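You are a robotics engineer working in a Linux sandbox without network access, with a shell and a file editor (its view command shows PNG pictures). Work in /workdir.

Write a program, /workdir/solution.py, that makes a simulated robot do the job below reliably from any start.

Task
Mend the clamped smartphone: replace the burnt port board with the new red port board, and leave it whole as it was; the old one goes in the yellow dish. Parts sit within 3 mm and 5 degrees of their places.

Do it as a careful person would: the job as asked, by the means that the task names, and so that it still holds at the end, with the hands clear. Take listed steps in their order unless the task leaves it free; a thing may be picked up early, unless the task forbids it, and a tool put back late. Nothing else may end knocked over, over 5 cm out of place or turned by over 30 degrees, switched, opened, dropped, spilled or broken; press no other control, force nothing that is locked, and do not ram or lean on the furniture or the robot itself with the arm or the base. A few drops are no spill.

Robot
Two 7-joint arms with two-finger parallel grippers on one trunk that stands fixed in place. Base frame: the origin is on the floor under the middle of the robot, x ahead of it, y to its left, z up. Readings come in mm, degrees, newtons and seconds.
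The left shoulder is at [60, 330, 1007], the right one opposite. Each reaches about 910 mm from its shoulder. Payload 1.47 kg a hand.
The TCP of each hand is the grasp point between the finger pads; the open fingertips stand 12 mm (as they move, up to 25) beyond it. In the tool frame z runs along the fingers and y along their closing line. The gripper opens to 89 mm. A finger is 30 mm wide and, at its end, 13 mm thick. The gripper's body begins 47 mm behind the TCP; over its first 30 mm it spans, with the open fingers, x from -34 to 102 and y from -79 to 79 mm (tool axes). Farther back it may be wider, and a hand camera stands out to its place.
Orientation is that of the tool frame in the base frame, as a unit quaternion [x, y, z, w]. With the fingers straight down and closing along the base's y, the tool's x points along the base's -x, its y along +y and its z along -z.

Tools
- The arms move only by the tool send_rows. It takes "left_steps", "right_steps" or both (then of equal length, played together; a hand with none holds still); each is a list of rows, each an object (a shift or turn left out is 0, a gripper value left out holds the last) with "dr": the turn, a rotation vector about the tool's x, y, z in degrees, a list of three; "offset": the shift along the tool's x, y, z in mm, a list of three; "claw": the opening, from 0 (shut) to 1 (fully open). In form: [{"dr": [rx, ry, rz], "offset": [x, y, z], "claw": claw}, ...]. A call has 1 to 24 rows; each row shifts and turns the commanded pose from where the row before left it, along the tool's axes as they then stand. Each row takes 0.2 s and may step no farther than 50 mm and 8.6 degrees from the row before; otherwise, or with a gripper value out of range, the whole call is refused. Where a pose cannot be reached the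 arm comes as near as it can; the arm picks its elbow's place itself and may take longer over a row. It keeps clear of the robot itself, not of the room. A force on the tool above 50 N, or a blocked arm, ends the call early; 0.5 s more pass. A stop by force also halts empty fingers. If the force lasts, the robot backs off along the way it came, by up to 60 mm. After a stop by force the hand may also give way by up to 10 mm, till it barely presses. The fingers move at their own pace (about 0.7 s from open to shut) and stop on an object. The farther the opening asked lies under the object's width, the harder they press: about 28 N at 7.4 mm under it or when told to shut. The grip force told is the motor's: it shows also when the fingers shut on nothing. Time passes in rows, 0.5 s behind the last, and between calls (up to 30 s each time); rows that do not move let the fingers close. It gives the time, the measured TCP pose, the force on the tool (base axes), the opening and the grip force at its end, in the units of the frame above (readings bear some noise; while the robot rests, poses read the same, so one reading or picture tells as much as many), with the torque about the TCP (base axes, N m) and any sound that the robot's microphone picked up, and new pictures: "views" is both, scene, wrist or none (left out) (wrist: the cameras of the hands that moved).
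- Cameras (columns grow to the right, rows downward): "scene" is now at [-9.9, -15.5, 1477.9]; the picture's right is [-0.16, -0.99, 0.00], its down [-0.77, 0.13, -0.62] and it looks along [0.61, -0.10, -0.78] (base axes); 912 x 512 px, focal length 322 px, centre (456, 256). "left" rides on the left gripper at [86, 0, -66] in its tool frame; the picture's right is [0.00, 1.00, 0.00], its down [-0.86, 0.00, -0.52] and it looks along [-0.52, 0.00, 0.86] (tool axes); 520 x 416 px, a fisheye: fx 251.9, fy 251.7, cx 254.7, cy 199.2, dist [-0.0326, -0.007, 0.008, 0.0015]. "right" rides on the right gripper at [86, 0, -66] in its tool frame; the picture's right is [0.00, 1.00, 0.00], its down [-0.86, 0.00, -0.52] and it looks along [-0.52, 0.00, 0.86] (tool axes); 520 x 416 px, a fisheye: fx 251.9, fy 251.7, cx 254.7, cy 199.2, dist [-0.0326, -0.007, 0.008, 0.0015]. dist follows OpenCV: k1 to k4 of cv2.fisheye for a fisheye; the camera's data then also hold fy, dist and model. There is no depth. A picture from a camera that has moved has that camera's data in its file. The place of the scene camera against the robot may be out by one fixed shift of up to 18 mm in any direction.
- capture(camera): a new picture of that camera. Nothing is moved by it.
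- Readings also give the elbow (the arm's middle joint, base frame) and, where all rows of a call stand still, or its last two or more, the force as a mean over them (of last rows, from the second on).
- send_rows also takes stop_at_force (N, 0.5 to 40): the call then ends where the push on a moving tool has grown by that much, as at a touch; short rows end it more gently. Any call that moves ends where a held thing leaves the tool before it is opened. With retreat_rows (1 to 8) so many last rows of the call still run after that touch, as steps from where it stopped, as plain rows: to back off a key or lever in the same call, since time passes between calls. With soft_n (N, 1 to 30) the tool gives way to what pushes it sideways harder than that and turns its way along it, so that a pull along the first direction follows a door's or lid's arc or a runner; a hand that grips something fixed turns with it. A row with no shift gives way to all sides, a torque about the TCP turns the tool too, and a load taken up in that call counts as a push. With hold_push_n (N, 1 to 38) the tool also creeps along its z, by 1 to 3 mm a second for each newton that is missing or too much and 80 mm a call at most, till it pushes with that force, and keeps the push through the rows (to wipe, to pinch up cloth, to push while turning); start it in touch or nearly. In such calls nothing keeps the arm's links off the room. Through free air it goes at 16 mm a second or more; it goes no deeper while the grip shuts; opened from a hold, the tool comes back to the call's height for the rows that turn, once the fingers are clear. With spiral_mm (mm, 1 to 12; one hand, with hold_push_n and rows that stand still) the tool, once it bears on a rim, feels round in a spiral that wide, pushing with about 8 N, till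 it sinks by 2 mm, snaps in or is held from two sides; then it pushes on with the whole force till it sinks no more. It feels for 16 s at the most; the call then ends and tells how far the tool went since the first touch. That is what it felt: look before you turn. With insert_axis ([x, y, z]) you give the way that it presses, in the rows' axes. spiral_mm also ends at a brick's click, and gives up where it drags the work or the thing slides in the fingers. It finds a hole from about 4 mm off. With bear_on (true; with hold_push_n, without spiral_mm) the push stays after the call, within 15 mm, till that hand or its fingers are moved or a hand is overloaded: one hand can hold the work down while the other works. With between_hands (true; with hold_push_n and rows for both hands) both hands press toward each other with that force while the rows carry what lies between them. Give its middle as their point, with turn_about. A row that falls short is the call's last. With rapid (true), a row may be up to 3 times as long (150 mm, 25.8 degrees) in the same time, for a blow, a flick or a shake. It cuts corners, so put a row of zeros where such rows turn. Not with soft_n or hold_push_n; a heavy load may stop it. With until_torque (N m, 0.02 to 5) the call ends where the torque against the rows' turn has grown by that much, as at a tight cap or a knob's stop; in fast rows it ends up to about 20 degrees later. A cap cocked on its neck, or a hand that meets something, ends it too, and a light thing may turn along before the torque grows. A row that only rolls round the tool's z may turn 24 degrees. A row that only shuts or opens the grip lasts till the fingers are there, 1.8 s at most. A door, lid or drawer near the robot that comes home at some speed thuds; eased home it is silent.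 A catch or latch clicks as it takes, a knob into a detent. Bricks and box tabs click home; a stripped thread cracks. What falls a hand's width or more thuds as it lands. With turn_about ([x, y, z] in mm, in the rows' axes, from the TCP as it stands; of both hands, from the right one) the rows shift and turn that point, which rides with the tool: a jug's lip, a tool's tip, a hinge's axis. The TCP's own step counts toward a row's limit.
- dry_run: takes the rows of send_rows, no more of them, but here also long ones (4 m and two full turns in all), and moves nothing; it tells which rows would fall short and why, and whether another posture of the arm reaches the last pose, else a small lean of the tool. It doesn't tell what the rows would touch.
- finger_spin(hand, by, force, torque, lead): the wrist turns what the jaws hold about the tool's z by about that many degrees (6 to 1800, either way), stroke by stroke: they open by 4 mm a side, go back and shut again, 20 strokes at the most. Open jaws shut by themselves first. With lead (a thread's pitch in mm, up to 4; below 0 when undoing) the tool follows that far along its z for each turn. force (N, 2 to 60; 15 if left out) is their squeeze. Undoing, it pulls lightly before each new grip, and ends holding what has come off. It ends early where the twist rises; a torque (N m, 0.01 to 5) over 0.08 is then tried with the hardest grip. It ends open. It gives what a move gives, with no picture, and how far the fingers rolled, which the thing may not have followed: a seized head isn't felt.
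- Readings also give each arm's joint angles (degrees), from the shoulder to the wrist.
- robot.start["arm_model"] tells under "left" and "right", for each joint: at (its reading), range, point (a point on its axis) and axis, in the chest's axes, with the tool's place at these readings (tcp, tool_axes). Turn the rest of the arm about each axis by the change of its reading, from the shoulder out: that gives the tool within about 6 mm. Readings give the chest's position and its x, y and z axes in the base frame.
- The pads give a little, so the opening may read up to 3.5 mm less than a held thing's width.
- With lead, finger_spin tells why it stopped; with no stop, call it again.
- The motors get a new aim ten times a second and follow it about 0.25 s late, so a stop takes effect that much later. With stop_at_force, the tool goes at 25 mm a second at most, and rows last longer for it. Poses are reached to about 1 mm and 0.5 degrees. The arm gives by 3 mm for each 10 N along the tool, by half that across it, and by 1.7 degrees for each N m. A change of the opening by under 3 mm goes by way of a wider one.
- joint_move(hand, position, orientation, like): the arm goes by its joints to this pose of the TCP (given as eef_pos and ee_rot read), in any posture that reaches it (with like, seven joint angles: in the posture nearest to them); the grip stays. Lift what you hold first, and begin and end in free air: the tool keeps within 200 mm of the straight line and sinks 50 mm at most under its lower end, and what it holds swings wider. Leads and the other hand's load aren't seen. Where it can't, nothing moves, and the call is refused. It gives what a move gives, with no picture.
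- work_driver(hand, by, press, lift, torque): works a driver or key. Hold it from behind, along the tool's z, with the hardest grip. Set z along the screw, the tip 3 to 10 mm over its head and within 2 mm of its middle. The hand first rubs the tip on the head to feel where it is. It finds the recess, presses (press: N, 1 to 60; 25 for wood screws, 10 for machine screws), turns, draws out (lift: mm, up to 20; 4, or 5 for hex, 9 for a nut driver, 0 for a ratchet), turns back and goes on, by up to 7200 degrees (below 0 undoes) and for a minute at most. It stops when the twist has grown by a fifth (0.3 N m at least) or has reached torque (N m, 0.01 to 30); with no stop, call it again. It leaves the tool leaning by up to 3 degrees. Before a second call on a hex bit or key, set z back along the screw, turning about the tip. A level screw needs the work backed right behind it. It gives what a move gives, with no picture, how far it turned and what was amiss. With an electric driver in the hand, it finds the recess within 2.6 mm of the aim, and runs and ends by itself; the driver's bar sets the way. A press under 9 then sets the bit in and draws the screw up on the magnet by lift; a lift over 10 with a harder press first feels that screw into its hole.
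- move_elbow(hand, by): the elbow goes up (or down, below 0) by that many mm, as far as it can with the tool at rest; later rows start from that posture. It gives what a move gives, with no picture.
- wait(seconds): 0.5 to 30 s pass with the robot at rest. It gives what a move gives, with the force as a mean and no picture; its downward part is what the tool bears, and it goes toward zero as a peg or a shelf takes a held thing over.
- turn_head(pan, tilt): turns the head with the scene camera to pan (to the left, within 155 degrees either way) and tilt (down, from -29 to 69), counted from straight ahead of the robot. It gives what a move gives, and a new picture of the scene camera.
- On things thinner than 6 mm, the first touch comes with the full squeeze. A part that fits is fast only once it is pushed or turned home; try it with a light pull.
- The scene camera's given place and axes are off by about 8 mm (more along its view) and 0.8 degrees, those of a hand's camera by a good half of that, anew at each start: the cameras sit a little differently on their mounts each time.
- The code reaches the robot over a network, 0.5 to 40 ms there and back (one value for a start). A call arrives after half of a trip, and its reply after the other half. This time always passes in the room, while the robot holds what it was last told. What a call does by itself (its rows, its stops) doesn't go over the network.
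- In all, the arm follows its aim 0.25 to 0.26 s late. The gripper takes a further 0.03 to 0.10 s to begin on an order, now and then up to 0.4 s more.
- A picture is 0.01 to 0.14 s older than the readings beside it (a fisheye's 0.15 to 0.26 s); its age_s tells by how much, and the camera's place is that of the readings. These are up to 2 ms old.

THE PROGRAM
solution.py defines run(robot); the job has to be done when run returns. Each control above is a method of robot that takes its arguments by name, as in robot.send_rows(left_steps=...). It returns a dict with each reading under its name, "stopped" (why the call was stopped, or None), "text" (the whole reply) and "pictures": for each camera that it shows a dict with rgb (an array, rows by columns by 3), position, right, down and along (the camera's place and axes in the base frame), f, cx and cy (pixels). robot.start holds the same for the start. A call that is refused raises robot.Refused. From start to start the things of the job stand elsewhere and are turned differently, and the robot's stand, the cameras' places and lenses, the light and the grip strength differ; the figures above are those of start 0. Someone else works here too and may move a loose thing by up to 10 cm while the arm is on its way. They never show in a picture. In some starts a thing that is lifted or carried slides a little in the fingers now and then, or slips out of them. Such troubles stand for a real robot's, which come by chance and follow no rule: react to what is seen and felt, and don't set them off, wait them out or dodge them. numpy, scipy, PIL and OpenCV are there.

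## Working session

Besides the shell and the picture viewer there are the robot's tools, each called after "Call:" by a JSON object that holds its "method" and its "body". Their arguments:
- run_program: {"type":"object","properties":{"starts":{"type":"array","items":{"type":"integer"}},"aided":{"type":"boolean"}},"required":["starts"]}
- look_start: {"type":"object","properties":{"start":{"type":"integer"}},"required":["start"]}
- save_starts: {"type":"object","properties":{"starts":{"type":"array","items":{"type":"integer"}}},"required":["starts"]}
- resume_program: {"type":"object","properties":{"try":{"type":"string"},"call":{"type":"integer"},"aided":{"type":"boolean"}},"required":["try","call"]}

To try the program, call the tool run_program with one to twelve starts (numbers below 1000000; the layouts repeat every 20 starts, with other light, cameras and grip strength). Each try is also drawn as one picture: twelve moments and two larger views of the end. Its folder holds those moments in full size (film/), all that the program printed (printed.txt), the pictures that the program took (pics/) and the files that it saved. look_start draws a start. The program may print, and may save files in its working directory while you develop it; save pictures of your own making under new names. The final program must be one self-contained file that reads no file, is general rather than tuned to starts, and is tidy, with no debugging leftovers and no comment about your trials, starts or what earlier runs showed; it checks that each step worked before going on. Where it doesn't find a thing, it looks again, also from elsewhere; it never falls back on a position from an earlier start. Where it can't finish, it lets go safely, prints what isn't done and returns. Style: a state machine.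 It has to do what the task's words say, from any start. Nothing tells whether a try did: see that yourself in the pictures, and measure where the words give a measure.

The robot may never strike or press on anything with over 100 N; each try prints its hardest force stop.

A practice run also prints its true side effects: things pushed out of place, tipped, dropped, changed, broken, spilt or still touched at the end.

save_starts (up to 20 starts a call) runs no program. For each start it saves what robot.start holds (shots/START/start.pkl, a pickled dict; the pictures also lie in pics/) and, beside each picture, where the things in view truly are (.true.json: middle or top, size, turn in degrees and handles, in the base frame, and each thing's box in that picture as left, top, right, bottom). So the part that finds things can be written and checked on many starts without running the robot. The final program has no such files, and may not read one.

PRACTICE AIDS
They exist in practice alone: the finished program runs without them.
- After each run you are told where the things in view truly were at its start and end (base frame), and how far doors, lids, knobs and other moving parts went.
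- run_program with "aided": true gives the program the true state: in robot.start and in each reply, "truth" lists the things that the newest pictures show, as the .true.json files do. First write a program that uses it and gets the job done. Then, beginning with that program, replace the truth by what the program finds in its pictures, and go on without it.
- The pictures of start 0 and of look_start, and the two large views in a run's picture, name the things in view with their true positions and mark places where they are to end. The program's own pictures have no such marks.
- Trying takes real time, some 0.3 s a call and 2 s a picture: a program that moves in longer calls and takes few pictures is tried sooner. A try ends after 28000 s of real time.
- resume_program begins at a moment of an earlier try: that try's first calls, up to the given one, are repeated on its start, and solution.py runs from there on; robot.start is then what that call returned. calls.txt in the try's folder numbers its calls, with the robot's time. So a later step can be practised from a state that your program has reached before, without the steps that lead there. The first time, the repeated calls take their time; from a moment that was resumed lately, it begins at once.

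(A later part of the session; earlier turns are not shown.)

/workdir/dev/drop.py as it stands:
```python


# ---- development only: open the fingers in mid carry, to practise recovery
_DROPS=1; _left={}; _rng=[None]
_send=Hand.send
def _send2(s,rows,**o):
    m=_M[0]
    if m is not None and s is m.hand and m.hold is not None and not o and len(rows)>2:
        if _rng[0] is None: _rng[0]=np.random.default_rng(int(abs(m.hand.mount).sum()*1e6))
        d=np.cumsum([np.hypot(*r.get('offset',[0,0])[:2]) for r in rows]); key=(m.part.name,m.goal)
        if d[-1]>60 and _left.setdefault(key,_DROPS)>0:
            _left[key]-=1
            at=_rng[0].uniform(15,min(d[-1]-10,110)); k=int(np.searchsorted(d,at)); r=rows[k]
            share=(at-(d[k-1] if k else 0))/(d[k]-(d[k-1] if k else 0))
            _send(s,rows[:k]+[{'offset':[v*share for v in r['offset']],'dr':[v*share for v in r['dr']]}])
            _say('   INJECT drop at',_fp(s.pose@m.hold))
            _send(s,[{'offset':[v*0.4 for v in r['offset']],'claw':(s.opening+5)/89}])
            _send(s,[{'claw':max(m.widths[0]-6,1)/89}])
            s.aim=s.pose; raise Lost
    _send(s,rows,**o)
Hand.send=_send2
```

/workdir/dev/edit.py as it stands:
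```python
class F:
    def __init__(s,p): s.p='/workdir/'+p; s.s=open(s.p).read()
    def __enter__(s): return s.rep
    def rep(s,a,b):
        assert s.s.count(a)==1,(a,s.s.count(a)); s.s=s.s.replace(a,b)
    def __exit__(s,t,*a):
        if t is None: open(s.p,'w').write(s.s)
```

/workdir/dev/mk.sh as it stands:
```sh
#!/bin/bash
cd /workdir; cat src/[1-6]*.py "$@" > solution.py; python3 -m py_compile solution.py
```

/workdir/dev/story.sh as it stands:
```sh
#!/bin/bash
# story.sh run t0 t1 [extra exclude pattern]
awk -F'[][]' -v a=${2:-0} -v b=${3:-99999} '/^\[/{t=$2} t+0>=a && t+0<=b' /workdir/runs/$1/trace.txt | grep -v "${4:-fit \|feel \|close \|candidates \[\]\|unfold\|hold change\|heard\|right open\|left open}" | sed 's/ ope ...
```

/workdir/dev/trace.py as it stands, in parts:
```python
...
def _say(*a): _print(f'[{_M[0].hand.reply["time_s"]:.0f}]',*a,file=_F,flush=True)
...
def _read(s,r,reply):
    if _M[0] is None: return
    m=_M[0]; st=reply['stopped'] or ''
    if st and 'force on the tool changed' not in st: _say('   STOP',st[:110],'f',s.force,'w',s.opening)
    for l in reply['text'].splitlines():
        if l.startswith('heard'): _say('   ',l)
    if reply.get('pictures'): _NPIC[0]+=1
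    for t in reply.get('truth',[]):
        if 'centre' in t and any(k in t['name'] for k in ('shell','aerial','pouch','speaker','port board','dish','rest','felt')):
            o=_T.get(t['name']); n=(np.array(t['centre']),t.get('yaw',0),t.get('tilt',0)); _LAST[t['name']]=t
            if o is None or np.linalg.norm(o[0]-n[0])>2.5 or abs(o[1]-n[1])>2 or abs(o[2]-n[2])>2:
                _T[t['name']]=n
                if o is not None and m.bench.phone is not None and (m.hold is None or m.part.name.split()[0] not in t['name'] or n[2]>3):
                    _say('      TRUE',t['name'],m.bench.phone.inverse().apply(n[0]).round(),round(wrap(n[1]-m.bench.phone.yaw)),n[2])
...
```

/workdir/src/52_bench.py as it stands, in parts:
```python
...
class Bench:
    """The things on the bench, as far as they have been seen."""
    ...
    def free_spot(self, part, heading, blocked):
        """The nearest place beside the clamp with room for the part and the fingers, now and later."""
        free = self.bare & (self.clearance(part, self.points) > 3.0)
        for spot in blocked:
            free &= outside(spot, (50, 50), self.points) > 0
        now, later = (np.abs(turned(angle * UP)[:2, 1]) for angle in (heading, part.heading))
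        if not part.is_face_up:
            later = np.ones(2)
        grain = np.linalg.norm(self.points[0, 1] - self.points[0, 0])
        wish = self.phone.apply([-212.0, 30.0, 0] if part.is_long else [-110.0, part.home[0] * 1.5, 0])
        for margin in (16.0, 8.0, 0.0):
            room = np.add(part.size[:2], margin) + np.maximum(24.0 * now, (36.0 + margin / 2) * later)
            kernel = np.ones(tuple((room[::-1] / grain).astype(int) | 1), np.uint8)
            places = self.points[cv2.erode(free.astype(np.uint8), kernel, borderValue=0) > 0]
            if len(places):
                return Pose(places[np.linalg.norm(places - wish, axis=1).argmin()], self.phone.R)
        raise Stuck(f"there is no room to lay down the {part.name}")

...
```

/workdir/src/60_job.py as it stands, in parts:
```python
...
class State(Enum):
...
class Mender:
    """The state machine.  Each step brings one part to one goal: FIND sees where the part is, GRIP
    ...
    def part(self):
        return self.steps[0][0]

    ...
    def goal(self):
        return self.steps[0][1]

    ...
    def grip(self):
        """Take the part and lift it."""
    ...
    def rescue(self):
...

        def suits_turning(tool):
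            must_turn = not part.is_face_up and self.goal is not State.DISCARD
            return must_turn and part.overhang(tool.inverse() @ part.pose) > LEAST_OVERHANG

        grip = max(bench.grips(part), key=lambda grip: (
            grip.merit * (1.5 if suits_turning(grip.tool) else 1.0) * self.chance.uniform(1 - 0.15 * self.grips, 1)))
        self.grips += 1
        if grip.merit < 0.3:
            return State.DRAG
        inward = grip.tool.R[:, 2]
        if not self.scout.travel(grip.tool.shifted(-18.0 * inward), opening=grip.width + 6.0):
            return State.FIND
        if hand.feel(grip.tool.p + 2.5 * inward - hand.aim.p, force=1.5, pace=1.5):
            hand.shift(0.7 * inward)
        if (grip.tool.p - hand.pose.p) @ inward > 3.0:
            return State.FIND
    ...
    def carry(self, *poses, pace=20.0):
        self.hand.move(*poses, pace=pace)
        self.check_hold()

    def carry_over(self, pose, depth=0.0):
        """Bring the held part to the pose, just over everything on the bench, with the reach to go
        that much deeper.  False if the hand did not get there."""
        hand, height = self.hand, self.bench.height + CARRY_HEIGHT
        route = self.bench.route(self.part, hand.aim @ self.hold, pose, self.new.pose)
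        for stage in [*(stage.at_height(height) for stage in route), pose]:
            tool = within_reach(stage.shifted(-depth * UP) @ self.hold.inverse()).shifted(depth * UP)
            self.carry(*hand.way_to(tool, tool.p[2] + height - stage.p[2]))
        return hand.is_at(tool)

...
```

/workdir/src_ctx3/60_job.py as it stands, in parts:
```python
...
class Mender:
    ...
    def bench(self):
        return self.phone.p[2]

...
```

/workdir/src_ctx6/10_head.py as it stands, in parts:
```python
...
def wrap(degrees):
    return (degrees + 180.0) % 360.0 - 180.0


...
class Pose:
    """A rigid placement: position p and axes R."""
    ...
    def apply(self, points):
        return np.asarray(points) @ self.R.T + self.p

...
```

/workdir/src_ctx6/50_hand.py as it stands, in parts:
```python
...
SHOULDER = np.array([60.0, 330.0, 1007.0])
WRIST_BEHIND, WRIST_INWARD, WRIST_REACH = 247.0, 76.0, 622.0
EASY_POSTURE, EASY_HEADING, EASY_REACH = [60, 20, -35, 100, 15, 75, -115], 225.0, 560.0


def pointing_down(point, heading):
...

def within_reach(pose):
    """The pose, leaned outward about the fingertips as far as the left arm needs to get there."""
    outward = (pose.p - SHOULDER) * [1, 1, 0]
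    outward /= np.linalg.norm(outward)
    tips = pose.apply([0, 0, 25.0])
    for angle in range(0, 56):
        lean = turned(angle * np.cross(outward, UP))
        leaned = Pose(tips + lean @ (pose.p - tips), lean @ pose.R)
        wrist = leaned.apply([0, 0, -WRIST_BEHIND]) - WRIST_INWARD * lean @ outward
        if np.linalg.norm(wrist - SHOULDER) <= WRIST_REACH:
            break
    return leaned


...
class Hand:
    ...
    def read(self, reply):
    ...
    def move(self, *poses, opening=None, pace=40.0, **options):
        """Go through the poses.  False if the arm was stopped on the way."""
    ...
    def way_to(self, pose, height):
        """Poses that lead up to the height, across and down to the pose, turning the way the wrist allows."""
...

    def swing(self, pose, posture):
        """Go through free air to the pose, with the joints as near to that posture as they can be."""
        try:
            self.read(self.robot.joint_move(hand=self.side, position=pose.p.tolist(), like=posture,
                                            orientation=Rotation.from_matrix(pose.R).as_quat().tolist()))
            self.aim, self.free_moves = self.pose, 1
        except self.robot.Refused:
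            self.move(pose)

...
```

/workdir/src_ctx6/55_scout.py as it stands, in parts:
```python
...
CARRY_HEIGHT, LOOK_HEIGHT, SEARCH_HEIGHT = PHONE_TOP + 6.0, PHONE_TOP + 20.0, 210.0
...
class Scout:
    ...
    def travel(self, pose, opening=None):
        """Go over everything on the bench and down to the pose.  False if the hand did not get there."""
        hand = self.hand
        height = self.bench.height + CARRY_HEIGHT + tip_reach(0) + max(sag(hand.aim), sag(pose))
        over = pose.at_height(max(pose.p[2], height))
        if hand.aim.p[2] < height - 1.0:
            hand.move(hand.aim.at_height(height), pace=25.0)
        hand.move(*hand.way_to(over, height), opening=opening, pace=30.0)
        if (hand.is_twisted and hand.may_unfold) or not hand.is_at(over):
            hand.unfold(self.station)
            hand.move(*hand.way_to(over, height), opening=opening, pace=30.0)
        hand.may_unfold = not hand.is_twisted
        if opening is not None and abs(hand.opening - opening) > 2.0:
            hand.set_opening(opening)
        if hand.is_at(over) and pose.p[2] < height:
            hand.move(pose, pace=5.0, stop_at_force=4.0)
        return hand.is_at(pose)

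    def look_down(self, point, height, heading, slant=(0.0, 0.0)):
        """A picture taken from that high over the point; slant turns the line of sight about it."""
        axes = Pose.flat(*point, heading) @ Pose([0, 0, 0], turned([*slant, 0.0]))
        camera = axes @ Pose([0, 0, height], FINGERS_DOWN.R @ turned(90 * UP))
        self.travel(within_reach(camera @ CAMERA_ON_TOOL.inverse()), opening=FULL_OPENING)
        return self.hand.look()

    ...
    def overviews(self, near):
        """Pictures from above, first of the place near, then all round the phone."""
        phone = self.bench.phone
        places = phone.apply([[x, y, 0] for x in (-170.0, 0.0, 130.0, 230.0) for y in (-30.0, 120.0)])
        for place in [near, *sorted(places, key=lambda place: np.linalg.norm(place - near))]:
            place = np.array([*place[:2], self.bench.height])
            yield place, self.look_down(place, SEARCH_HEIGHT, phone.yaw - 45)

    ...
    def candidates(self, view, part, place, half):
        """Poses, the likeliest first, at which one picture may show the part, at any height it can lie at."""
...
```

View /workdir/pics/m17.png

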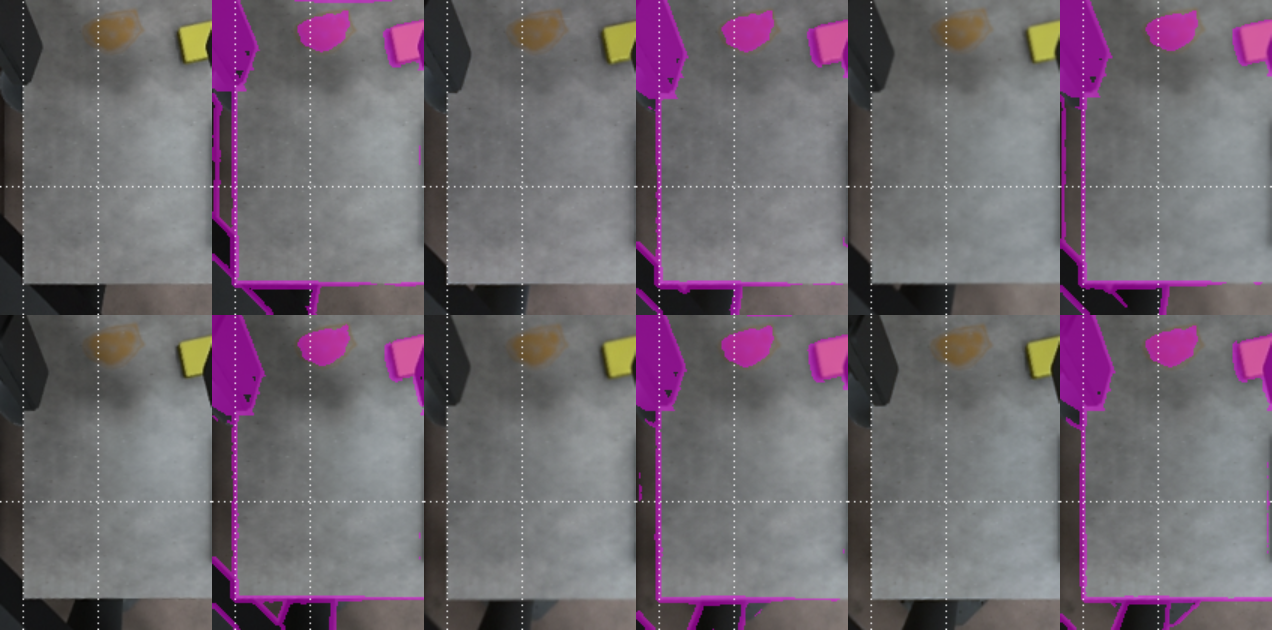

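```bash
cd /workdir; cat > /tmp/e.py <<'EOF'
exec(open('dev/edit.py').read())
with F('src/50_hand.py') as rep:
    rep("""def within_reach(pose):""",'''def from_shoulder(points):
    """How far the points are from the left shoulder, as seen from above."""
    return np.linalg.norm((points - SHOULDER)[..., :2], axis=-1)


def within_reach(pose):''')
    rep("225.0, 560.0\n","225.0, 560.0\nCLOSE_REACH, CRAMPED_REACH = 420.0, 310.0\n")
    rep("""    def swing(self, pose, posture):""",'''    def tuck_elbow(self, goal):
        """For a goal near the shoulder the elbow folds out toward the room: keep it high and close."""
        outward = (self.pose.p - SHOULDER) / from_shoulder(self.pose.p)
        aside = np.cross(outward, self.reply[f"{self.side}_elbow"] - SHOULDER)[2]
        if from_shoulder(goal.p) < CLOSE_REACH and aside > 100.0:
            self.read(self.robot.move_elbow(hand=self.side, by=150.0))

    def swing(self, pose, posture):''')
with F('src/55_scout.py') as rep:
    rep("""        hand.move(*hand.way_to(over, height), opening=opening, pace=30.0)
        if (hand.is_twisted""","""        hand.tuck_elbow(over)
        hand.move(*hand.way_to(over, height), opening=opening, pace=30.0)
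        hand.tuck_elbow(over)
        if (hand.is_twisted""")
    rep("""            yield place, self.look_down(place, SEARCH_HEIGHT, phone.yaw - 45)""",
"""            heading = phone.yaw - (90 if from_shoulder(place) < CLOSE_REACH else 45)
            yield place, self.look_down(place, SEARCH_HEIGHT, heading)""")
with F('src/52_bench.py') as rep:
    rep("[-212.0, 30.0, 0]","[-212.0, 85.0, 0]")
    rep("""                return Pose(places[np.linalg.norm(places - wish, axis=1).argmin()], self.phone.R)""",
"""                cramp = np.maximum(CRAMPED_REACH - from_shoulder(places), 0)
                return Pose(places[(np.linalg.norm(places - wish, axis=1) + 3 * cramp).argmin()], self.phone.R)""")
with F('src/60_job.py') as rep:
    rep("""            self.carry(*hand.way_to(tool, tool.p[2] + height - stage.p[2]))""",
"""            hand.tuck_elbow(tool)
            self.carry(*hand.way_to(tool, tool.p[2] + height - stage.p[2]))""")
with F('dev/trace.py') as rep:
    rep("""    if reply.get('pictures'): _NPIC""","""    if s.side=='left' and m.bench.phone is not None:
        q=s.joints; out=293*np.sin(np.radians(-q[1]))*np.cos(np.radians(q[0]-45))
        if out>125 and abs(out-_T.get('out',0))>6 or 'elbow' in _sys._getframe(2).f_code.co_name:
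            _say('   ELBOW',_sys._getframe(2).f_code.co_name[:4],round(out),np.round(q[:3]),'tool',((s.pose.p-SHOULDER)@m.bench.phone.R).round(),round(wrap(s.pose.yaw-m.bench.phone.yaw)))
        _T['out']=out if out<=125 or abs(out-_T.get('out',0))>6 else _T.get('out',0)
    if reply.get('pictures'): _NPIC""")
EOF
python3 /tmp/e.py; dev/story.sh 037_start2 400 1000 | grep -v TRUE | head -60
```

```text
[422] candidates ['(-95.1,24.0,29.9;90.3 t24.7)', '(132.8,-45.8,-1.5;-87.3 t15.9)', '(-120.2,2.6,27.6;165.8 t36.5)'] pic 53
[433] candidates ['(-117.5,23.2,14.0;81.9 t32.9)', '(-103.6,30.8,23.7;90.3 t11.6)', '(-137.1,4.4,25.6;-179.3 t34.4)'] pic 54
[444] candidates ['(124.7,-44.7,14.4;-35.4 t5.9)'] pic 56
[466] candidates ['(-81.9,-9.9,27.3;0.7 t19.7)', '(-86.0,3.2,34.3;9.6 t25.8)', '(-75.3,5.9,-11.7;-0.7 t0.3)'] pic 58
[480] candidates ['(-89.1,37.0,16.8;91.5 t5.1)', '(107.3,147.1,30.2;179.0 t30.3)'] pic 60
[489] candidates ['(-100.8,33.3,26.0;84.8 t15.9)'] pic 61
[506] candidates ['(125.1,-43.4,22.0;-39.2 t17.4)', '(120.4,-43.4,18.1;-77.3 t31.8)'] pic 64
[517] candidates ['(160.6,-48.7,36.8;-0.4 t2.0)', '(125.1,-44.7,12.8;-37.1 t2.3)', '(119.8,-45.5,-4.7;-84.0 t21.5)'] pic 65
[529] candidates ['(126.2,-44.2,12.4;-38.4 t16.6)', '(160.6,-38.7,31.7;-2.5 t19.6)'] pic 67
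[548] candidates ['(133.7,-52.4,-3.7;-68.5 t19.1)', '(29.3,138.8,11.5;75.9 t45.8)', '(36.5,153.6,-1.5;-26.0 t30.7)'] pic 69
[561] candidates ['(161.7,-43.4,33.5;-6.4 t23.2)'] pic 70
[597] candidates ['(150.4,159.7,40.0;-33.4 t22.5)', '(149.7,147.7,25.8;8.5 t28.4)'] pic 75
[608] candidates ['(103.1,140.4,-16.4;-168.2 t55.7)', '(121.3,149.3,17.2;-175.1 t29.0)'] pic 76
[627] FIND burnt -> RESCUE (-258.2,-74.9,0.0;0.2) 
[627] plan merit 0.99 w 17.0 tips [-259.2 -74.88 -0.15] head 0 lean 0
[640] RESCUE burnt -> DISCARD (-258.2,-74.9,0.0;0.2) 
[654] DISCARD burnt -> FIND (234.2,-16.4,4.0;10.0) 
[667] FIND burnt -> NEXT (234.1,-17.5,4.0;10.6) 
[674] FIND red -> GRIP (120.8,-53.4,12.0;-0.6) 
[685] GRIP red -> PARK (120.9,-53.2,12.0;-0.5) 
[696] PARK red -> FIND (-255.7,-75.2,0.5;0.1 t0.1) 
[701] FIND red -> NEXT (-255.5,-74.8,0.0;0.4) 
[701] plan merit 0.99 w 17.0 tips [-256.5 -74.77 -0.15] head 0 lean 0
[713] RESCUE red -> TURN_OVER (-255.5,-74.8,0.0;0.4) 
[739] TURN_OVER red -> PARK (-255.5,-74.8,0.0;0.4) 
[756] PARK red -> FIND (-256.1,-72.8,0.1;0.3 t0.2) 
[756] FLIPPED red 89 (-256.1,-72.8,0.1;0.3 t0.2)
[764] STOP stopped in row 4 (left hand): the arm was blocked (forearm on something outside); the commanded pose is now th f [ 0.4 
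[862] FIND red -> RESCUE (-254.6,-73.5,0.0;0.6) 
[862] plan merit 0.99 w 17.0 tips [-255.61 -73.56 -0.15] head 1 lean 0
[874] RESCUE red -> TURN_OVER (-254.6,-73.5,0.0;0.6) 
[900] TURN_OVER red -> PARK (-254.6,-73.5,0.0;0.6) 
[917] PARK red -> FIND (-256.8,-73.7,0.3;-0.1 t0.2) 
[922] FIND red -> NEXT (-257.9,-73.8,0.0;0.0) 
[927] FIND red -> GRIP (-257.7,-73.6,0.0;0.1) 
[937] GRIP red -> INSERT (-257.6,-73.5,0.0;-0.1) 
[965] INSERT red -> FIND (-0.7,-49.1,24.6;0.1) 
[970] FIND red -> PRESS (-0.2,-49.3,24.4;0.6) 
[975] PRESS red -> NEXT (-0.2,-49.3,24.4;0.6) snap
[982] FIND speaker -> GRIP (-195.2,-76.6,0.0;0.3) 
[991] GRIP speaker -> INSERT (-195.0,-77.0,0.0;-0.3) 
```

```bash
cd /workdir; dev/mk.sh dev/trace.py dev/drop.py
```

```text
(no output)
```

Call:
{"method": "run_program", "body": {"starts": [0,6,12,14,7,17,1,19], "aided": true}}

```text
start 0: the program ran to its end; ended at 861 s after 629 calls; force stops 0; side effects: none; picture: runs/039_start0/film.png
truly, at the start (base frame, mm): red port board middle [578.0, -41.0, 794.0], turned -26.0 degrees; back shell middle [495.0, 43.0, 807.0], turned -45.0 degrees; yellow dish top [651.0, -134.0, 784.0], turned -45.0 degrees; felt cleaning pad middle [587.0, 220.0, 788.0]; board rest middle [578.0, -41.0, 786.0], turned -26.0 degrees; white parts tray middle [693.0, 128.0, 790.0], turned -45.0 degrees; yellow dish middle [651.0, -134.0, 791.0], turned -45.0 degrees; steel tweezers middle [768.0, 81.0, 784.0], turned 50.0 degrees; tweezer leg middle [756.0, 71.0, 784.0], turned to -0.0 degrees (shut 0.0, open 4.0)
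truly, at the end (base frame, mm): back shell middle [495.0, 43.0, 807.0], turned -45.0 degrees; burnt port board middle [651.0, -132.0, 786.0], turned -38.0 degrees; yellow dish top [651.0, -134.0, 784.0], turned -45.0 degrees; board rest middle [578.0, -41.0, 786.0], turned -26.0 degrees; white parts tray middle [693.0, 128.0, 790.0], turned -45.0 degrees; yellow dish middle [651.0, -134.0, 791.0], turned -45.0 degrees; felt cleaning pad middle [587.0, 220.0, 788.0]; precision screwdriver middle [831.0, 47.0, 788.0], turned 39.0 degrees; charging board middle [845.0, -59.0, 788.0], turned -37.0 degrees; fitted battery middle [877.0, -16.0, 788.0], turned -37.0 degrees; red scrap tray middle [799.0, 262.0, 800.0], turned -45.0 degrees; open phone middle [884.0, -7.0, 787.0], turned -37.0 degrees
truly, parts that move: tweezer leg turns from 0 (shut) to 4 (open) degrees: -0 at the start, -0 to -0 on the way, -0 at the end; left brown drawer slides from 0 (shut) to 340 (open) mm: 0 at the start, 0 to 0 on the way, 0 at the end
The back shell left the fingers.
The back shell left the fingers.
The aerial frame left the fingers.
The battery left the fingers.
The speaker left the fingers.
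The burnt port board left the fingers.
The red port board left the fingers.
The speaker left the fingers.
The battery left the fingers.
The aerial frame left the fingers.
The back shell left the fingers.
The phone is mended and the burnt board lies in the dish.

start 6: the program ran to its end; ended at 791 s after 570 calls; force stops 0; side effects: none; picture: runs/039_start6/film.png
truly, at the start (base frame, mm): red port board middle [533.0, -53.0, 794.0], turned -23.0 degrees; back shell middle [495.0, 42.0, 807.0], turned -45.0 degrees; yellow dish top [651.0, -134.0, 784.0], turned -45.0 degrees; felt cleaning pad middle [587.0, 219.0, 788.0]; board rest middle [533.0, -53.0, 786.0], turned -23.0 degrees; white parts tray middle [693.0, 127.0, 790.0], turned -45.0 degrees; yellow dish middle [651.0, -134.0, 791.0], turned -45.0 degrees
truly, at the end (base frame, mm): back shell middle [495.0, 42.0, 807.0], turned -45.0 degrees; burnt port board middle [652.0, -134.0, 786.0], turned -37.0 degrees; yellow dish top [650.0, -135.0, 784.0], turned -45.0 degrees; board rest middle [533.0, -53.0, 786.0], turned -23.0 degrees; white parts tray middle [693.0, 127.0, 790.0], turned -45.0 degrees; yellow dish middle [650.0, -135.0, 791.0], turned -45.0 degrees; felt cleaning pad middle [587.0, 219.0, 788.0]; precision screwdriver middle [831.0, 46.0, 788.0], turned 39.0 degrees; charging board middle [845.0, -59.0, 788.0], turned -37.0 degrees; fitted battery middle [877.0, -16.0, 788.0], turned -37.0 degrees; red scrap tray middle [799.0, 262.0, 800.0], turned -45.0 degrees; open phone middle [884.0, -7.0, 787.0], turned -37.0 degrees
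truly, parts that move: tweezer leg turns from 0 (shut) to 4 (open) degrees: -0 at the start, -0 to -0 on the way, -0 at the end; left brown drawer slides from 0 (shut) to 340 (open) mm: 0 at the start, 0 to 0 on the way, 0 at the end
The back shell left the fingers.
The aerial frame left the fingers.
The battery left the fingers.
The speaker left the fingers.
The burnt port board left the fingers.
The red port board left the fingers.
The speaker left the fingers.
The battery left the fingers.
The aerial frame left the fingers.
The back shell left the fingers.
The phone is mended and the burnt board lies in the dish.

start 12: the program ran to its end; ended at 887 s after 654 calls; force stops 0; side effects: none; picture: runs/039_start12/film.png
truly, at the start (base frame, mm): red port board middle [604.0, -25.0, 794.0], turned -47.0 degrees; back shell middle [530.0, 78.0, 807.0], turned -45.0 degrees; yellow dish top [686.0, -99.0, 784.0], turned -45.0 degrees; board rest middle [604.0, -25.0, 786.0], turned -47.0 degrees; felt cleaning pad middle [622.0, 255.0, 788.0]; yellow dish middle [686.0, -99.0, 791.0], turned -45.0 degrees; white parts tray middle [728.0, 163.0, 790.0], turned -45.0 degrees
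truly, at the end (base frame, mm): back shell middle [530.0, 78.0, 807.0], turned -45.0 degrees; burnt port board middle [687.0, -98.0, 786.0], turned -33.0 degrees; yellow dish top [686.0, -99.0, 784.0], turned -45.0 degrees; board rest middle [604.0, -25.0, 786.0], turned -47.0 degrees; felt cleaning pad middle [622.0, 255.0, 788.0]; white parts tray middle [728.0, 163.0, 790.0], turned -45.0 degrees; yellow dish middle [686.0, -99.0, 791.0], turned -45.0 degrees; steel tweezers middle [804.0, 116.0, 784.0], turned 50.0 degrees; tweezer leg middle [791.0, 106.0, 784.0], turned to -0.0 degrees (shut 0.0, open 4.0); precision screwdriver middle [867.0, 82.0, 788.0], turned 39.0 degrees; charging board middle [880.0, -23.0, 788.0], turned -37.0 degrees; fitted battery middle [912.0, 19.0, 788.0], turned -37.0 degrees; red scrap tray middle [834.0, 297.0, 800.0], turned -45.0 degrees; open phone middle [919.0, 29.0, 787.0], turned -37.0 degrees
truly, parts that move: tweezer leg turns from 0 (shut) to 4 (open) degrees: -0 at the start, -0 to -0 on the way, -0 at the end; left brown drawer slides from 0 (shut) to 340 (open) mm: 0 at the start, 0 to 0 on the way, 0 at the end
The back shell left the fingers.
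The aerial frame left the fingers.
The battery left the fingers.
The speaker left the fingers.
The burnt port board left the fingers.
The red port board left the fingers.
The speaker left the fingers.
The battery left the fingers.
The aerial frame left the fingers.
The back shell left the fingers.
The phone is mended and the burnt board lies in the dish.

start 14: the program ran to its end; ended at 881 s after 649 calls; force stops 0; side effects: none; picture: runs/039_start14/film.png
truly, at the start (base frame, mm): red port board middle [548.0, -67.0, 794.0], turned -77.0 degrees; back shell middle [495.0, 42.0, 807.0], turned -45.0 degrees; yellow dish top [651.0, -134.0, 784.0], turned -45.0 degrees; felt cleaning pad middle [587.0, 219.0, 788.0]; board rest middle [548.0, -67.0, 786.0], turned -77.0 degrees; white parts tray middle [693.0, 127.0, 790.0], turned -45.0 degrees; yellow dish middle [651.0, -134.0, 791.0], turned -45.0 degrees
truly, at the end (base frame, mm): back shell middle [495.0, 42.0, 807.0], turned -45.0 degrees; burnt port board middle [651.0, -134.0, 786.0], turned -37.0 degrees; yellow dish top [650.0, -134.0, 784.0], turned -45.0 degrees; board rest middle [548.0, -67.0, 786.0], turned -77.0 degrees; yellow dish middle [650.0, -134.0, 791.0], turned -45.0 degrees; white parts tray middle [693.0, 127.0, 790.0], turned -45.0 degrees; felt cleaning pad middle [587.0, 219.0, 788.0]; precision screwdriver middle [831.0, 46.0, 788.0], turned 39.0 degrees; charging board middle [845.0, -59.0, 788.0], turned -37.0 degrees; fitted battery middle [877.0, -16.0, 788.0], turned -37.0 degrees; red scrap tray middle [799.0, 262.0, 800.0], turned -45.0 degrees; open phone middle [884.0, -7.0, 787.0], turned -37.0 degrees
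truly, parts that move: tweezer leg turns from 0 (shut) to 4 (open) degrees: -0 at the start, -0 to -0 on the way, -0 at the end; left brown drawer slides from 0 (shut) to 340 (open) mm: 0 at the start, 0 to 0 on the way, 0 at the end
The back shell left the fingers.
The aerial frame left the fingers.
The battery left the fingers.
The speaker left the fingers.
The burnt port board left the fingers.
The red port board left the fingers.
The red port board left the fingers.
The speaker left the fingers.
The battery left the fingers.
The aerial frame left the fingers.
The back shell left the fingers.
The phone is mended and the burnt board lies in the dish.

start 7: the program ran to its end; ended at 955 s after 710 calls; force stops 0; side effects: none; picture: runs/039_start7/film.png
truly, at the start (base frame, mm): red port board middle [552.0, 43.0, 794.0], turned -28.0 degrees; back shell middle [495.0, 113.0, 807.0], turned -45.0 degrees; yellow dish top [651.0, -63.0, 784.0], turned -45.0 degrees; board rest middle [552.0, 43.0, 786.0], turned -28.0 degrees; yellow dish middle [651.0, -63.0, 791.0], turned -45.0 degrees; felt cleaning pad middle [587.0, 290.0, 788.0]; white parts tray middle [693.0, 198.0, 790.0], turned -45.0 degrees
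truly, at the end (base frame, mm): back shell middle [495.0, 113.0, 807.0], turned -45.0 degrees; burnt port board middle [650.0, -65.0, 786.0], turned -33.0 degrees; yellow dish top [651.0, -63.0, 784.0], turned -45.0 degrees; board rest middle [552.0, 43.0, 786.0], turned -28.0 degrees; yellow dish middle [651.0, -63.0, 791.0], turned -45.0 degrees; white parts tray middle [693.0, 198.0, 790.0], turned -45.0 degrees; felt cleaning pad middle [587.0, 290.0, 788.0]; precision screwdriver middle [831.0, 118.0, 788.0], turned 39.0 degrees; charging board middle [845.0, 12.0, 788.0], turned -37.0 degrees; fitted battery middle [877.0, 55.0, 788.0], turned -37.0 degrees; open phone middle [884.0, 64.0, 787.0], turned -37.0 degrees; red scrap tray middle [799.0, 333.0, 800.0], turned -45.0 degrees; rubber work mat middle [923.0, 32.0, 781.0], turned -45.0 degrees
truly, parts that move: tweezer leg turns from 0 (shut) to 4 (open) degrees: -0 at the start, -0 to -0 on the way, -0 at the end; left brown drawer slides from 0 (shut) to 340 (open) mm: 0 at the start, 0 to 0 on the way, 0 at the end
The back shell left the fingers.
The aerial frame left the fingers.
The battery left the fingers.
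The speaker left the fingers.
The burnt port board left the fingers.
The red port board left the fingers.
The speaker left the fingers.
The speaker left the fingers.
The battery left the fingers.
The aerial frame left the fingers.
The back shell left the fingers.
The back shell left the fingers.
The phone is mended and the burnt board lies in the dish.

start 17: the program ran to its end; ended at 929 s after 660 calls; force stops 0; side effects: none; picture: runs/039_start17/film.png
truly, at the start (base frame, mm): red port board middle [511.0, -30.0, 794.0], turned -40.0 degrees; back shell middle [460.0, 78.0, 807.0], turned -45.0 degrees; yellow dish top [615.0, -99.0, 784.0], turned -45.0 degrees; felt cleaning pad middle [552.0, 255.0, 788.0]; board rest middle [511.0, -30.0, 786.0], turned -40.0 degrees; white parts tray middle [658.0, 163.0, 790.0], turned -45.0 degrees; yellow dish middle [615.0, -99.0, 791.0], turned -45.0 degrees; steel tweezers middle [733.0, 116.0, 784.0], turned 50.0 degrees; tweezer leg middle [720.0, 106.0, 784.0], turned to -0.0 degrees (shut 0.0, open 4.0)
truly, at the end (base frame, mm): back shell middle [460.0, 78.0, 807.0], turned -45.0 degrees; burnt port board middle [616.0, -98.0, 786.0], turned -37.0 degrees; yellow dish top [615.0, -99.0, 784.0], turned -45.0 degrees; board rest middle [511.0, -30.0, 786.0], turned -40.0 degrees; yellow dish middle [615.0, -99.0, 791.0], turned -45.0 degrees; white parts tray middle [658.0, 163.0, 790.0], turned -45.0 degrees; felt cleaning pad middle [552.0, 255.0, 788.0]; precision screwdriver middle [796.0, 82.0, 788.0], turned 39.0 degrees; charging board middle [810.0, -23.0, 788.0], turned -37.0 degrees; fitted battery middle [842.0, 19.0, 788.0], turned -37.0 degrees; open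 phone middle [849.0, 28.0, 787.0], turned -37.0 degrees; red scrap tray middle [764.0, 297.0, 800.0], turned -45.0 degrees; rubber work mat middle [887.0, -4.0, 781.0], turned -45.0 degrees
truly, parts that move: tweezer leg turns from 0 (shut) to 4 (open) degrees: -0 at the start, -0 to -0 on the way, -0 at the end; left brown drawer slides from 0 (shut) to 340 (open) mm: 0 at the start, 0 to 0 on the way, 0 at the end
The back shell left the fingers.
The aerial frame left the fingers.
The battery left the fingers.
The speaker left the fingers.
The burnt port board left the fingers.
The red port board left the fingers.
The red port board left the fingers.
The speaker left the fingers.
The speaker left the fingers.
The speaker left the fingers.
The battery left the fingers.
The aerial frame left the fingers.
The back shell left the fingers.
The phone is mended and the burnt board lies in the dish.

start 1: the program ran to its end; ended at 867 s after 606 calls; force stops 0; side effects: none; picture: runs/039_start1/film.png
truly, at the start (base frame, mm): red port board middle [711.0, 97.0, 794.0], turned -64.0 degrees; back shell middle [601.0, 149.0, 807.0], turned -45.0 degrees; yellow dish top [757.0, -28.0, 784.0], turned -45.0 degrees
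truly, at the end (base frame, mm): back shell middle [601.0, 149.0, 807.0], turned -45.0 degrees; burnt port board middle [757.0, -29.0, 786.0], turned -25.0 degrees; yellow dish top [757.0, -28.0, 784.0], turned -45.0 degrees; board rest middle [711.0, 97.0, 786.0], turned -64.0 degrees; felt cleaning pad middle [693.0, 326.0, 788.0]; white parts tray middle [799.0, 234.0, 790.0], turned -45.0 degrees; yellow dish middle [757.0, -28.0, 791.0], turned -45.0 degrees; tweezer leg middle [862.0, 177.0, 784.0], turned to -0.0 degrees (shut 0.0, open 4.0); precision screwdriver middle [937.0, 153.0, 788.0], turned 39.0 degrees; charging board middle [951.0, 48.0, 788.0], turned -37.0 degrees; red scrap tray middle [905.0, 368.0, 800.0], turned -45.0 degrees; fitted battery middle [983.0, 90.0, 788.0], turned -37.0 degrees
truly, parts that move: tweezer leg turns from 0 (shut) to 4 (open) degrees: -0 at the start, -0 to -0 on the way, -0 at the end; left brown drawer slides from 0 (shut) to 340 (open) mm: 0 at the start, 0 to 0 on the way, 0 at the end
The back shell left the fingers.
The aerial frame left the fingers.
The battery left the fingers.
The speaker left the fingers.
The burnt port board left the fingers.
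The red port board left the fingers.
The red port board left the fingers.
The red port board left the fingers.
The red port board left the fingers.
The red port board left the fingers.
The red port board left the fingers.
The speaker left the fingers.
The battery left the fingers.
The aerial frame left the fingers.
The back shell left the fingers.
The phone is mended and the burnt board lies in the dish.

start 19: the program ran to its end; ended at 867 s after 634 calls; force stops 0; side effects: none; picture: runs/039_start19/film.png
truly, at the start (base frame, mm): red port board middle [508.0, -2.0, 794.0], turned -63.0 degrees; back shell middle [460.0, 78.0, 807.0], turned -45.0 degrees; yellow dish top [615.0, -99.0, 784.0], turned -45.0 degrees; felt cleaning pad middle [551.0, 255.0, 788.0]; board rest middle [508.0, -2.0, 786.0], turned -63.0 degrees; yellow dish middle [615.0, -99.0, 791.0], turned -45.0 degrees; white parts tray middle [658.0, 163.0, 790.0], turned -45.0 degrees; steel tweezers middle [733.0, 116.0, 784.0], turned 50.0 degrees; tweezer leg middle [720.0, 106.0, 784.0], turned to -0.0 degrees (shut 0.0, open 4.0)
truly, at the end (base frame, mm): back shell middle [460.0, 78.0, 807.0], turned -45.0 degrees; burnt port board middle [617.0, -98.0, 786.0], turned -36.0 degrees; yellow dish top [615.0, -99.0, 784.0], turned -45.0 degrees; board rest middle [508.0, -2.0, 786.0], turned -63.0 degrees; yellow dish middle [615.0, -99.0, 791.0], turned -45.0 degrees; white parts tray middle [658.0, 163.0, 790.0], turned -45.0 degrees; felt cleaning pad middle [551.0, 255.0, 788.0]; precision screwdriver middle [796.0, 82.0, 788.0], turned 39.0 degrees; charging board middle [810.0, -23.0, 788.0], turned -37.0 degrees; fitted battery middle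 [842.0, 19.0, 788.0], turned -37.0 degrees; open phone middle [849.0, 29.0, 787.0], turned -37.0 degrees; red scrap tray middle [764.0, 297.0, 800.0], turned -45.0 degrees; rubber work mat middle [887.0, -3.0, 781.0], turned -45.0 degrees
truly, parts that move: tweezer leg turns from 0 (shut) to 4 (open) degrees: -0 at the start, -0 to -0 on the way, -0 at the end; left brown drawer slides from 0 (shut) to 340 (open) mm: 0 at the start, 0 to 0 on the way, 0 at the end
The back shell left the fingers.
The aerial frame left the fingers.
The battery left the fingers.
The speaker left the fingers.
The burnt port board left the fingers.
The red port board left the fingers.
The speaker left the fingers.
The battery left the fingers.
The battery left the fingers.
The battery left the fingers.
The aerial frame left the fingers.
The back shell left the fingers.
The phone is mended and the burnt board lies in the dish.
```

```bash
cd /workdir; for s in 0 6 12 14 7 17 1 19; do echo "start $s tucks $(grep -c 'ELBOW tuck' runs/039_start$s/trace.txt) blocked $(grep -c blocked runs/039_start$s/trace.txt)"; grep ELBOW runs/039_start$s/trace.txt | sort -k4 -n -r | head -2 | sed 's/  */ /g'; done; grep -n "left the\|INJECT" runs/039_start1/trace.txt | grep -v STOP | sed -n 11,20p
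```

```text
start 0 tucks 1 blocked 0
[455] ELBOW send 156 [ 72. -36. -37.] tool [ 263. 29. -163.] 1
[456] ELBOW tuck 151 [ 53. -31. -16.] tool [ 262. 29. -163.] 1
start 6 tucks 1 blocked 0
[104] ELBOW send 127 [ 89. -37. -78.] tool [ 299. 193. -170.] -89
[110] ELBOW tuck 56 [ 45. -11. -34.] tool [ 299. 194. -166.] -90
start 12 tucks 0 blocked 0
[456] ELBOW send 142 [ 49. -29. -23.] tool [ 266. 79. -163.] 0
start 14 tucks 2 blocked 0
[467] ELBOW send 154 [ 63. -34. -28.] tool [ 262. 30. -164.] 0
[135] ELBOW tuck 69 [ 64. -14. -52.] tool [ 304. 190. -166.] -90
start 7 tucks 1 blocked 0
[127] ELBOW send 166 [ 77. -42. -78.] tool [ 249. 240. -174.] -90
[123] ELBOW send 166 [ 77. -42. -77.] tool [ 249. 241. -171.] -90
start 17 tucks 2 blocked 0
[475] ELBOW send 202 [ 52. -44. -33.] tool [ 221. 80. -164.] 0
[476] ELBOW tuck 188 [ 39. -40. -17.] tool [ 221. 80. -164.] 0
start 1 tucks 0 blocked 0
start 19 tucks 3 blocked 0
[108] ELBOW send 171 [ 76. -43. -70.] tool [ 258. 190. -166.] -90
[103] ELBOW send 167 [ 77. -42. -71.] tool [ 256. 190. -174.] -90
188:[405]    INJECT drop at (99.7,2.1,36.2;-10.8 t0.1)
189:The red port board left the fingers.
200:The red port board left the fingers.
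210:The red port board left the fingers.
231:The red port board left the fingers.
240:The red port board left the fingers.
249:The red port board left the fingers.
287:[610]    INJECT drop at (-27.3,-44.9,34.7;-0.1 t0.1)
289:The speaker left the fingers.
335:[701]    INJECT drop at (-12.3,-7.4,37.4;-0.1)
```

```bash
cd /workdir; dev/story.sh 039_start1 404 560 'fit \|unfold\|hold change\|heard\|candidates' | head -70; echo; grep -n "left the f" runs/039_start17/trace.txt | tail -7;  grep -n "left the f" runs/039_start19/trace.txt | tail -6
```

```text
[404] GRIP red -> INSERT (115.0,40.1,12.0;-18.7) 
[405] INJECT drop at (99.7,2.1,36.2;-10.8 t0.1)
The red left the fingers.
[418] FIND red -> RESCUE (97.0,4.4,0.0;-5.5) 
[418] plan merit 0.35 w 46.0 tips [95.97 -6.1 -0. ] head -95 lean 0
[427] feel rescue 1.5 True tips [96.6 -6.08 -0.33] part w 52.1
[429] close 43.0 w 44.2 gf 4.6 tip -0.34 fz 4.7
[430] STOP stopped in row 4 (left hand): the held thing left the tool f [-0.4 0. 0.2] w 46.0
[430] feel rescue 20.0 True tips [96.58 -5.46 3.89] part (96.5,4.6,4.0;-5.5 t0.2) w 46.0
The red left the fingers.
[440] FIND red -> RESCUE (97.2,4.4,0.0;-5.2) 
[440] plan merit 0.35 w 46.0 tips [96.26 -6.09 -0. ] head -95 lean 0
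[449] feel rescue 1.5 True tips [96.17 -5.79 -0.42] part w 52.2
[451] close 43.00000000000006 w 44.5 gf 3.0 tip -0.21 fz 3.9
[452] STOP stopped in row 3 (left hand): the held thing left the tool f [0.3 1. 0.1] w 42.7
[452] feel rescue 20.0 True tips [95.41 -7.04 0.26] part (95.3,3.4,0.7;-5.2 t0.3) w 42.7
The red left the fingers.
[479] FIND red -> RESCUE (95.8,3.6,0.0;-5.1) 
[479] plan merit 0.35 w 46.0 tips [94.86 -6.88 -0. ] head -95 lean 0
[488] feel rescue 1.5 False tips [94.97 -7.14 -0.38] part w 52.4
[489] close 43.00000000000006 w 43.6 gf 2.4 tip -0.22 fz 3.1
[492] feel rescue 20.0 False tips [95.61 -5.79 34.86] part (95.8,4.3,35.2;-5.1 t0.2) w 42.7
The red left the fingers.
[500] FIND red -> RESCUE (95.2,3.2,0.0;-5.3) 
[500] plan merit 0.41 w 46.0 tips [94.46 -5.22 -0. ] head -95 lean 0
[509] feel rescue 1.5 True tips [95.37 -4.82 -0.17] part w 51.9
[510] close 42.99999999999994 w 43.6 gf 1.3 tip -0.02 fz 2.8
[514] feel rescue 20.0 False tips [94.84 -5.25 34.35] part (94.5,2.9,34.5;-5.3 t0.2) w 42.6
The red left the fingers.
[521] FIND red -> RESCUE (94.8,2.8,0.0;-5.2) 
[521] plan merit 0.41 w 46.0 tips [94.05 -5.65 -0. ] head -95 lean 0
[531] feel rescue 1.5 True tips [94.39 -6.47 -0.37] part w 51.9
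[533] close 43.00000000000006 w 42.8 gf 1.6 tip -0.03 fz 4.6
[536] feel rescue 20.0 False tips [93.96 -6.32 32.71] part (94.2,1.9,32.8;-5.2 t0.1) w 42.3
The red left the fingers.
[544] FIND red -> DRAG (93.3,1.6,0.0;-5.3) 
[544] way [-11.31 -11.31 0. ]
[551] feel drag 2.0 True tips [93.59 0.23 2.71] part w 0.0
[553] TRUE red [86. -7. 2.] -7 1
[553] dragged tips [ 82.29 -10.87 2.71] f [1.2 0. 3.6]
[554] DRAG red -> FIND (81.9,-9.7,0.0;-5.3) 

201:The red port board left the fingers.
260:The speaker left the fingers.
271:The speaker left the fingers.
298:The speaker left the fingers.
330:The battery left the fingers.
379:The aerial frame left the fingers.
428:The back shell left the fingers.
223:The speaker left the fingers.
270:The battery left the fingers.
293:The battery left the fingers.
303:The battery left the fingers.
351:The aerial frame left the fingers.
401:The back shell left the fingers.
```

```bash
cd /workdir; cat > /tmp/e.py <<'EOF'
exec(open('dev/edit.py').read())
with F('src/50_hand.py') as rep:
    rep('''leaned outward about the fingertips as far as the left arm needs to get there."""
    outward = (pose.p - SHOULDER) * [1, 1, 0]
    outward /= np.linalg.norm(outward)
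    tips = pose.apply([0, 0, 25.0])
    for angle in range(0, 56):''','''leaned about the fingertips as far as the left arm needs to get there without folding up."""
    outward = (pose.p - SHOULDER) * [1, 1, 0] / from_shoulder(pose.p)
    tips = pose.apply([0, 0, 25.0])
    for angle in range(0, 56) if from_shoulder(pose.p) > CRAMPED_REACH else range(0, -31, -1):''')
    rep("if np.linalg.norm(wrist - SHOULDER) <= WRIST_REACH:","if np.linalg.norm(wrist - SHOULDER) <= WRIST_REACH and from_shoulder(wrist) >= WRIST_ROOM:")
    rep("WRIST_BEHIND, WRIST_INWARD, WRIST_REACH = 247.0, 76.0, 622.0","WRIST_BEHIND, WRIST_INWARD, WRIST_REACH, WRIST_ROOM = 247.0, 76.0, 622.0, 200.0")
with F('src/60_job.py') as rep:
    rep("if grip.merit < 0.3:","if grip.merit < 0.25 + 0.05 * self.grips:")
EOF
python3 /tmp/e.py; sed -n '/^def within_reach/,/return leaned/p' src/50_hand.py
```

```text
def within_reach(pose):
    """The pose, leaned about the fingertips as far as the left arm needs to get there without folding up."""
    outward = (pose.p - SHOULDER) * [1, 1, 0] / from_shoulder(pose.p)
    tips = pose.apply([0, 0, 25.0])
    for angle in range(0, 56) if from_shoulder(pose.p) > CRAMPED_REACH else range(0, -31, -1):
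        lean = turned(angle * np.cross(outward, UP))
        leaned = Pose(tips + lean @ (pose.p - tips), lean @ pose.R)
        wrist = leaned.apply([0, 0, -WRIST_BEHIND]) - WRIST_INWARD * lean @ outward
        if np.linalg.norm(wrist - SHOULDER) <= WRIST_REACH and from_shoulder(wrist) >= WRIST_ROOM:
            break
    return leaned
```

```bash
cd /workdir; cat > /tmp/e.py <<'EOF'
exec(open('dev/edit.py').read())
with F('src/50_hand.py') as rep:
    rep("range(0, 56) if from_shoulder(pose.p) > CRAMPED_REACH else range(0, -31, -1):","sorted(range(-55, 56), key=abs):")
EOF
python3 /tmp/e.py; cat > dev/near.py <<'EOF'


# ---- development only: park the red board in the corner nearest to the shoulder, then shift the belief
_fs=Bench.free_spot
def _fs2(s,part,heading,blocked):
    if part.is_board and part.tries<3: return s.phone@Pose([-262,-85,0])
    return _fs(s,part,heading,blocked)
Bench.free_spot=_fs2
_i=Mender.__init__
def _i2(s,r):
    _i(s,r); s.steps=[(s.new,State.PARK),(s.new,State.PARK)]
Mender.__init__=_i2
_next=Mender.next_step
def _next2(s):
    if len(s.steps)==2:
        for k,(place,view) in zip(range(4),s.scout.overviews(s.new.pose.p)):
            s.scout.candidates(view,s.new,place,130.0)
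        s.new.spot=None; s.new.tries=5
    return _next(s)
Mender.next_step=_next2
EOF
dev/mk.sh dev/trace.py dev/near.py
```

```text
(no output)
```

Call:
{"method": "run_program", "body": {"starts": [17,3], "aided": true}}

```text
start 17: the program crashed; ended at 55 s after 34 calls; force stops 0; side effects: none; picture: runs/040_start17/film.png
truly, at the start (base frame, mm): red port board middle [511.0, -30.0, 794.0], turned -40.0 degrees; back shell middle [460.0, 78.0, 807.0], turned -45.0 degrees; yellow dish top [615.0, -99.0, 784.0], turned -45.0 degrees; felt cleaning pad middle [552.0, 255.0, 788.0]; board rest middle [511.0, -30.0, 786.0], turned -40.0 degrees; white parts tray middle [658.0, 163.0, 790.0], turned -45.0 degrees; yellow dish middle [615.0, -99.0, 791.0], turned -45.0 degrees; steel tweezers middle [733.0, 116.0, 784.0], turned 50.0 degrees; tweezer leg middle [720.0, 106.0, 784.0], turned to -0.0 degrees (shut 0.0, open 4.0)
truly, at the end (base frame, mm): red port board middle [511.0, -30.0, 794.0], turned -40.0 degrees; back shell middle [460.0, 78.0, 807.0], turned -45.0 degrees; yellow dish top [615.0, -99.0, 784.0], turned -45.0 degrees; board rest middle [511.0, -30.0, 786.0], turned -40.0 degrees; yellow dish middle [615.0, -99.0, 791.0], turned -45.0 degrees; steel tweezers middle [733.0, 116.0, 784.0], turned 50.0 degrees; white parts tray middle [658.0, 163.0, 790.0], turned -45.0 degrees; tweezer leg middle [720.0, 106.0, 784.0], turned to -0.0 degrees (shut 0.0, open 4.0); felt cleaning pad middle [552.0, 255.0, 788.0]; rubber work mat middle [887.0, -4.0, 781.0], turned -45.0 degrees; red scrap tray middle [764.0, 297.0, 800.0], turned -45.0 degrees
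truly, parts that move: tweezer leg turns from 0 (shut) to 4 (open) degrees: -0 at the start, -0 to -0 on the way, -0 at the end
Traceback (most recent call last):
  File "solution.py", line 1535, in run
    Mender(robot).run()
    ~~~~~~~~~~~~~~~~~^^
  File "solution.py", line 1181, in run
    state = handlers[state]()
  File "solution.py", line 1554, in g
    r=f(self,*a,**k); after(self,r,*a,**k); return r
  File "solution.py", line 1240, in find
    can_grip, is_seated = bench.can_grip(part), part.is_face_up and part.pose.is_near(part.seat, 5.0, 8.0)
                                                                    ~~~~~~~~~~~~~~~~~^^^^^^^^^^^^^^^^^^^^^
  File "solution.py", line 76, in is_near
    return np.hypot(*(self.p - other.p)[:2]) < distance and abs(wrap(self.yaw - other.yaw)) < angle
                               ^^^^^^^
AttributeError: 'NoneType' object has no attribute 'p'

start 3: the program crashed; ended at 58 s after 34 calls; force stops 0; side effects: none; picture: runs/040_start3/film.png
truly, at the start (base frame, mm): red port board middle [596.0, 56.0, 794.0], turned -17.0 degrees; back shell middle [530.0, 148.0, 807.0], turned -45.0 degrees; yellow dish top [686.0, -28.0, 784.0], turned -45.0 degrees; felt cleaning pad middle [622.0, 325.0, 788.0]; board rest middle [596.0, 56.0, 786.0], turned -17.0 degrees; white parts tray middle [728.0, 233.0, 790.0], turned -45.0 degrees; yellow dish middle [686.0, -28.0, 791.0], turned -45.0 degrees
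truly, at the end (base frame, mm): red port board middle [596.0, 56.0, 794.0], turned -17.0 degrees; back shell middle [530.0, 148.0, 807.0], turned -45.0 degrees; yellow dish top [686.0, -28.0, 784.0], turned -45.0 degrees; board rest middle [596.0, 56.0, 786.0], turned -17.0 degrees; yellow dish middle [686.0, -28.0, 791.0], turned -45.0 degrees; white parts tray middle [728.0, 233.0, 790.0], turned -45.0 degrees; steel tweezers middle [804.0, 186.0, 784.0], turned 50.0 degrees; tweezer leg middle [791.0, 177.0, 784.0], turned to -0.0 degrees (shut 0.0, open 4.0); precision screwdriver middle [867.0, 153.0, 788.0], turned 39.0 degrees; felt cleaning pad middle [622.0, 325.0, 788.0]; open phone middle [919.0, 99.0, 787.0], turned -37.0 degrees; rubber work mat middle [958.0, 67.0, 781.0], turned -45.0 degrees; red scrap tray middle [834.0, 368.0, 800.0], turned -45.0 degrees
truly, parts that move: tweezer leg turns from 0 (shut) to 4 (open) degrees: -0 at the start, -0 to -0 on the way, -0 at the end
Traceback (most recent call last):
  File "solution.py", line 1535, in run
    Mender(robot).run()
    ~~~~~~~~~~~~~~~~~^^
  File "solution.py", line 1181, in run
    state = handlers[state]()
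  File "solution.py", line 1554, in g
    r=f(self,*a,**k); after(self,r,*a,**k); return r
  File "solution.py", line 1240, in find
    can_grip, is_seated = bench.can_grip(part), part.is_face_up and part.pose.is_near(part.seat, 5.0, 8.0)
                                                                    ~~~~~~~~~~~~~~~~~^^^^^^^^^^^^^^^^^^^^^
  File "solution.py", line 76, in is_near
    return np.hypot(*(self.p - other.p)[:2]) < distance and abs(wrap(self.yaw - other.yaw)) < angle
                               ^^^^^^^
AttributeError: 'NoneType' object has no attribute 'p'
```

```bash
cd /workdir; for s in 17 3; do dev/story.sh 040_start$s 40 999 'fit \|unfold\|hold change\|heard\|TRUE\|feel'; echo; done
```

```text
[40] candidates ['(112.3,-39.9,12.9;4.0)', '(125.8,-41.4,-3.8;16.8 t32.0)', '(104.9,-34.3,13.2;-45.1 t31.6)'] pic 9
[51] SURVEY red -> FIND (112.2,-40.2,12.0;4.2) 

[43] candidates ['(111.5,-18.9,12.4;27.9)'] pic 9
[54] SURVEY red -> FIND (111.9,-19.2,12.0;28.1) 
```

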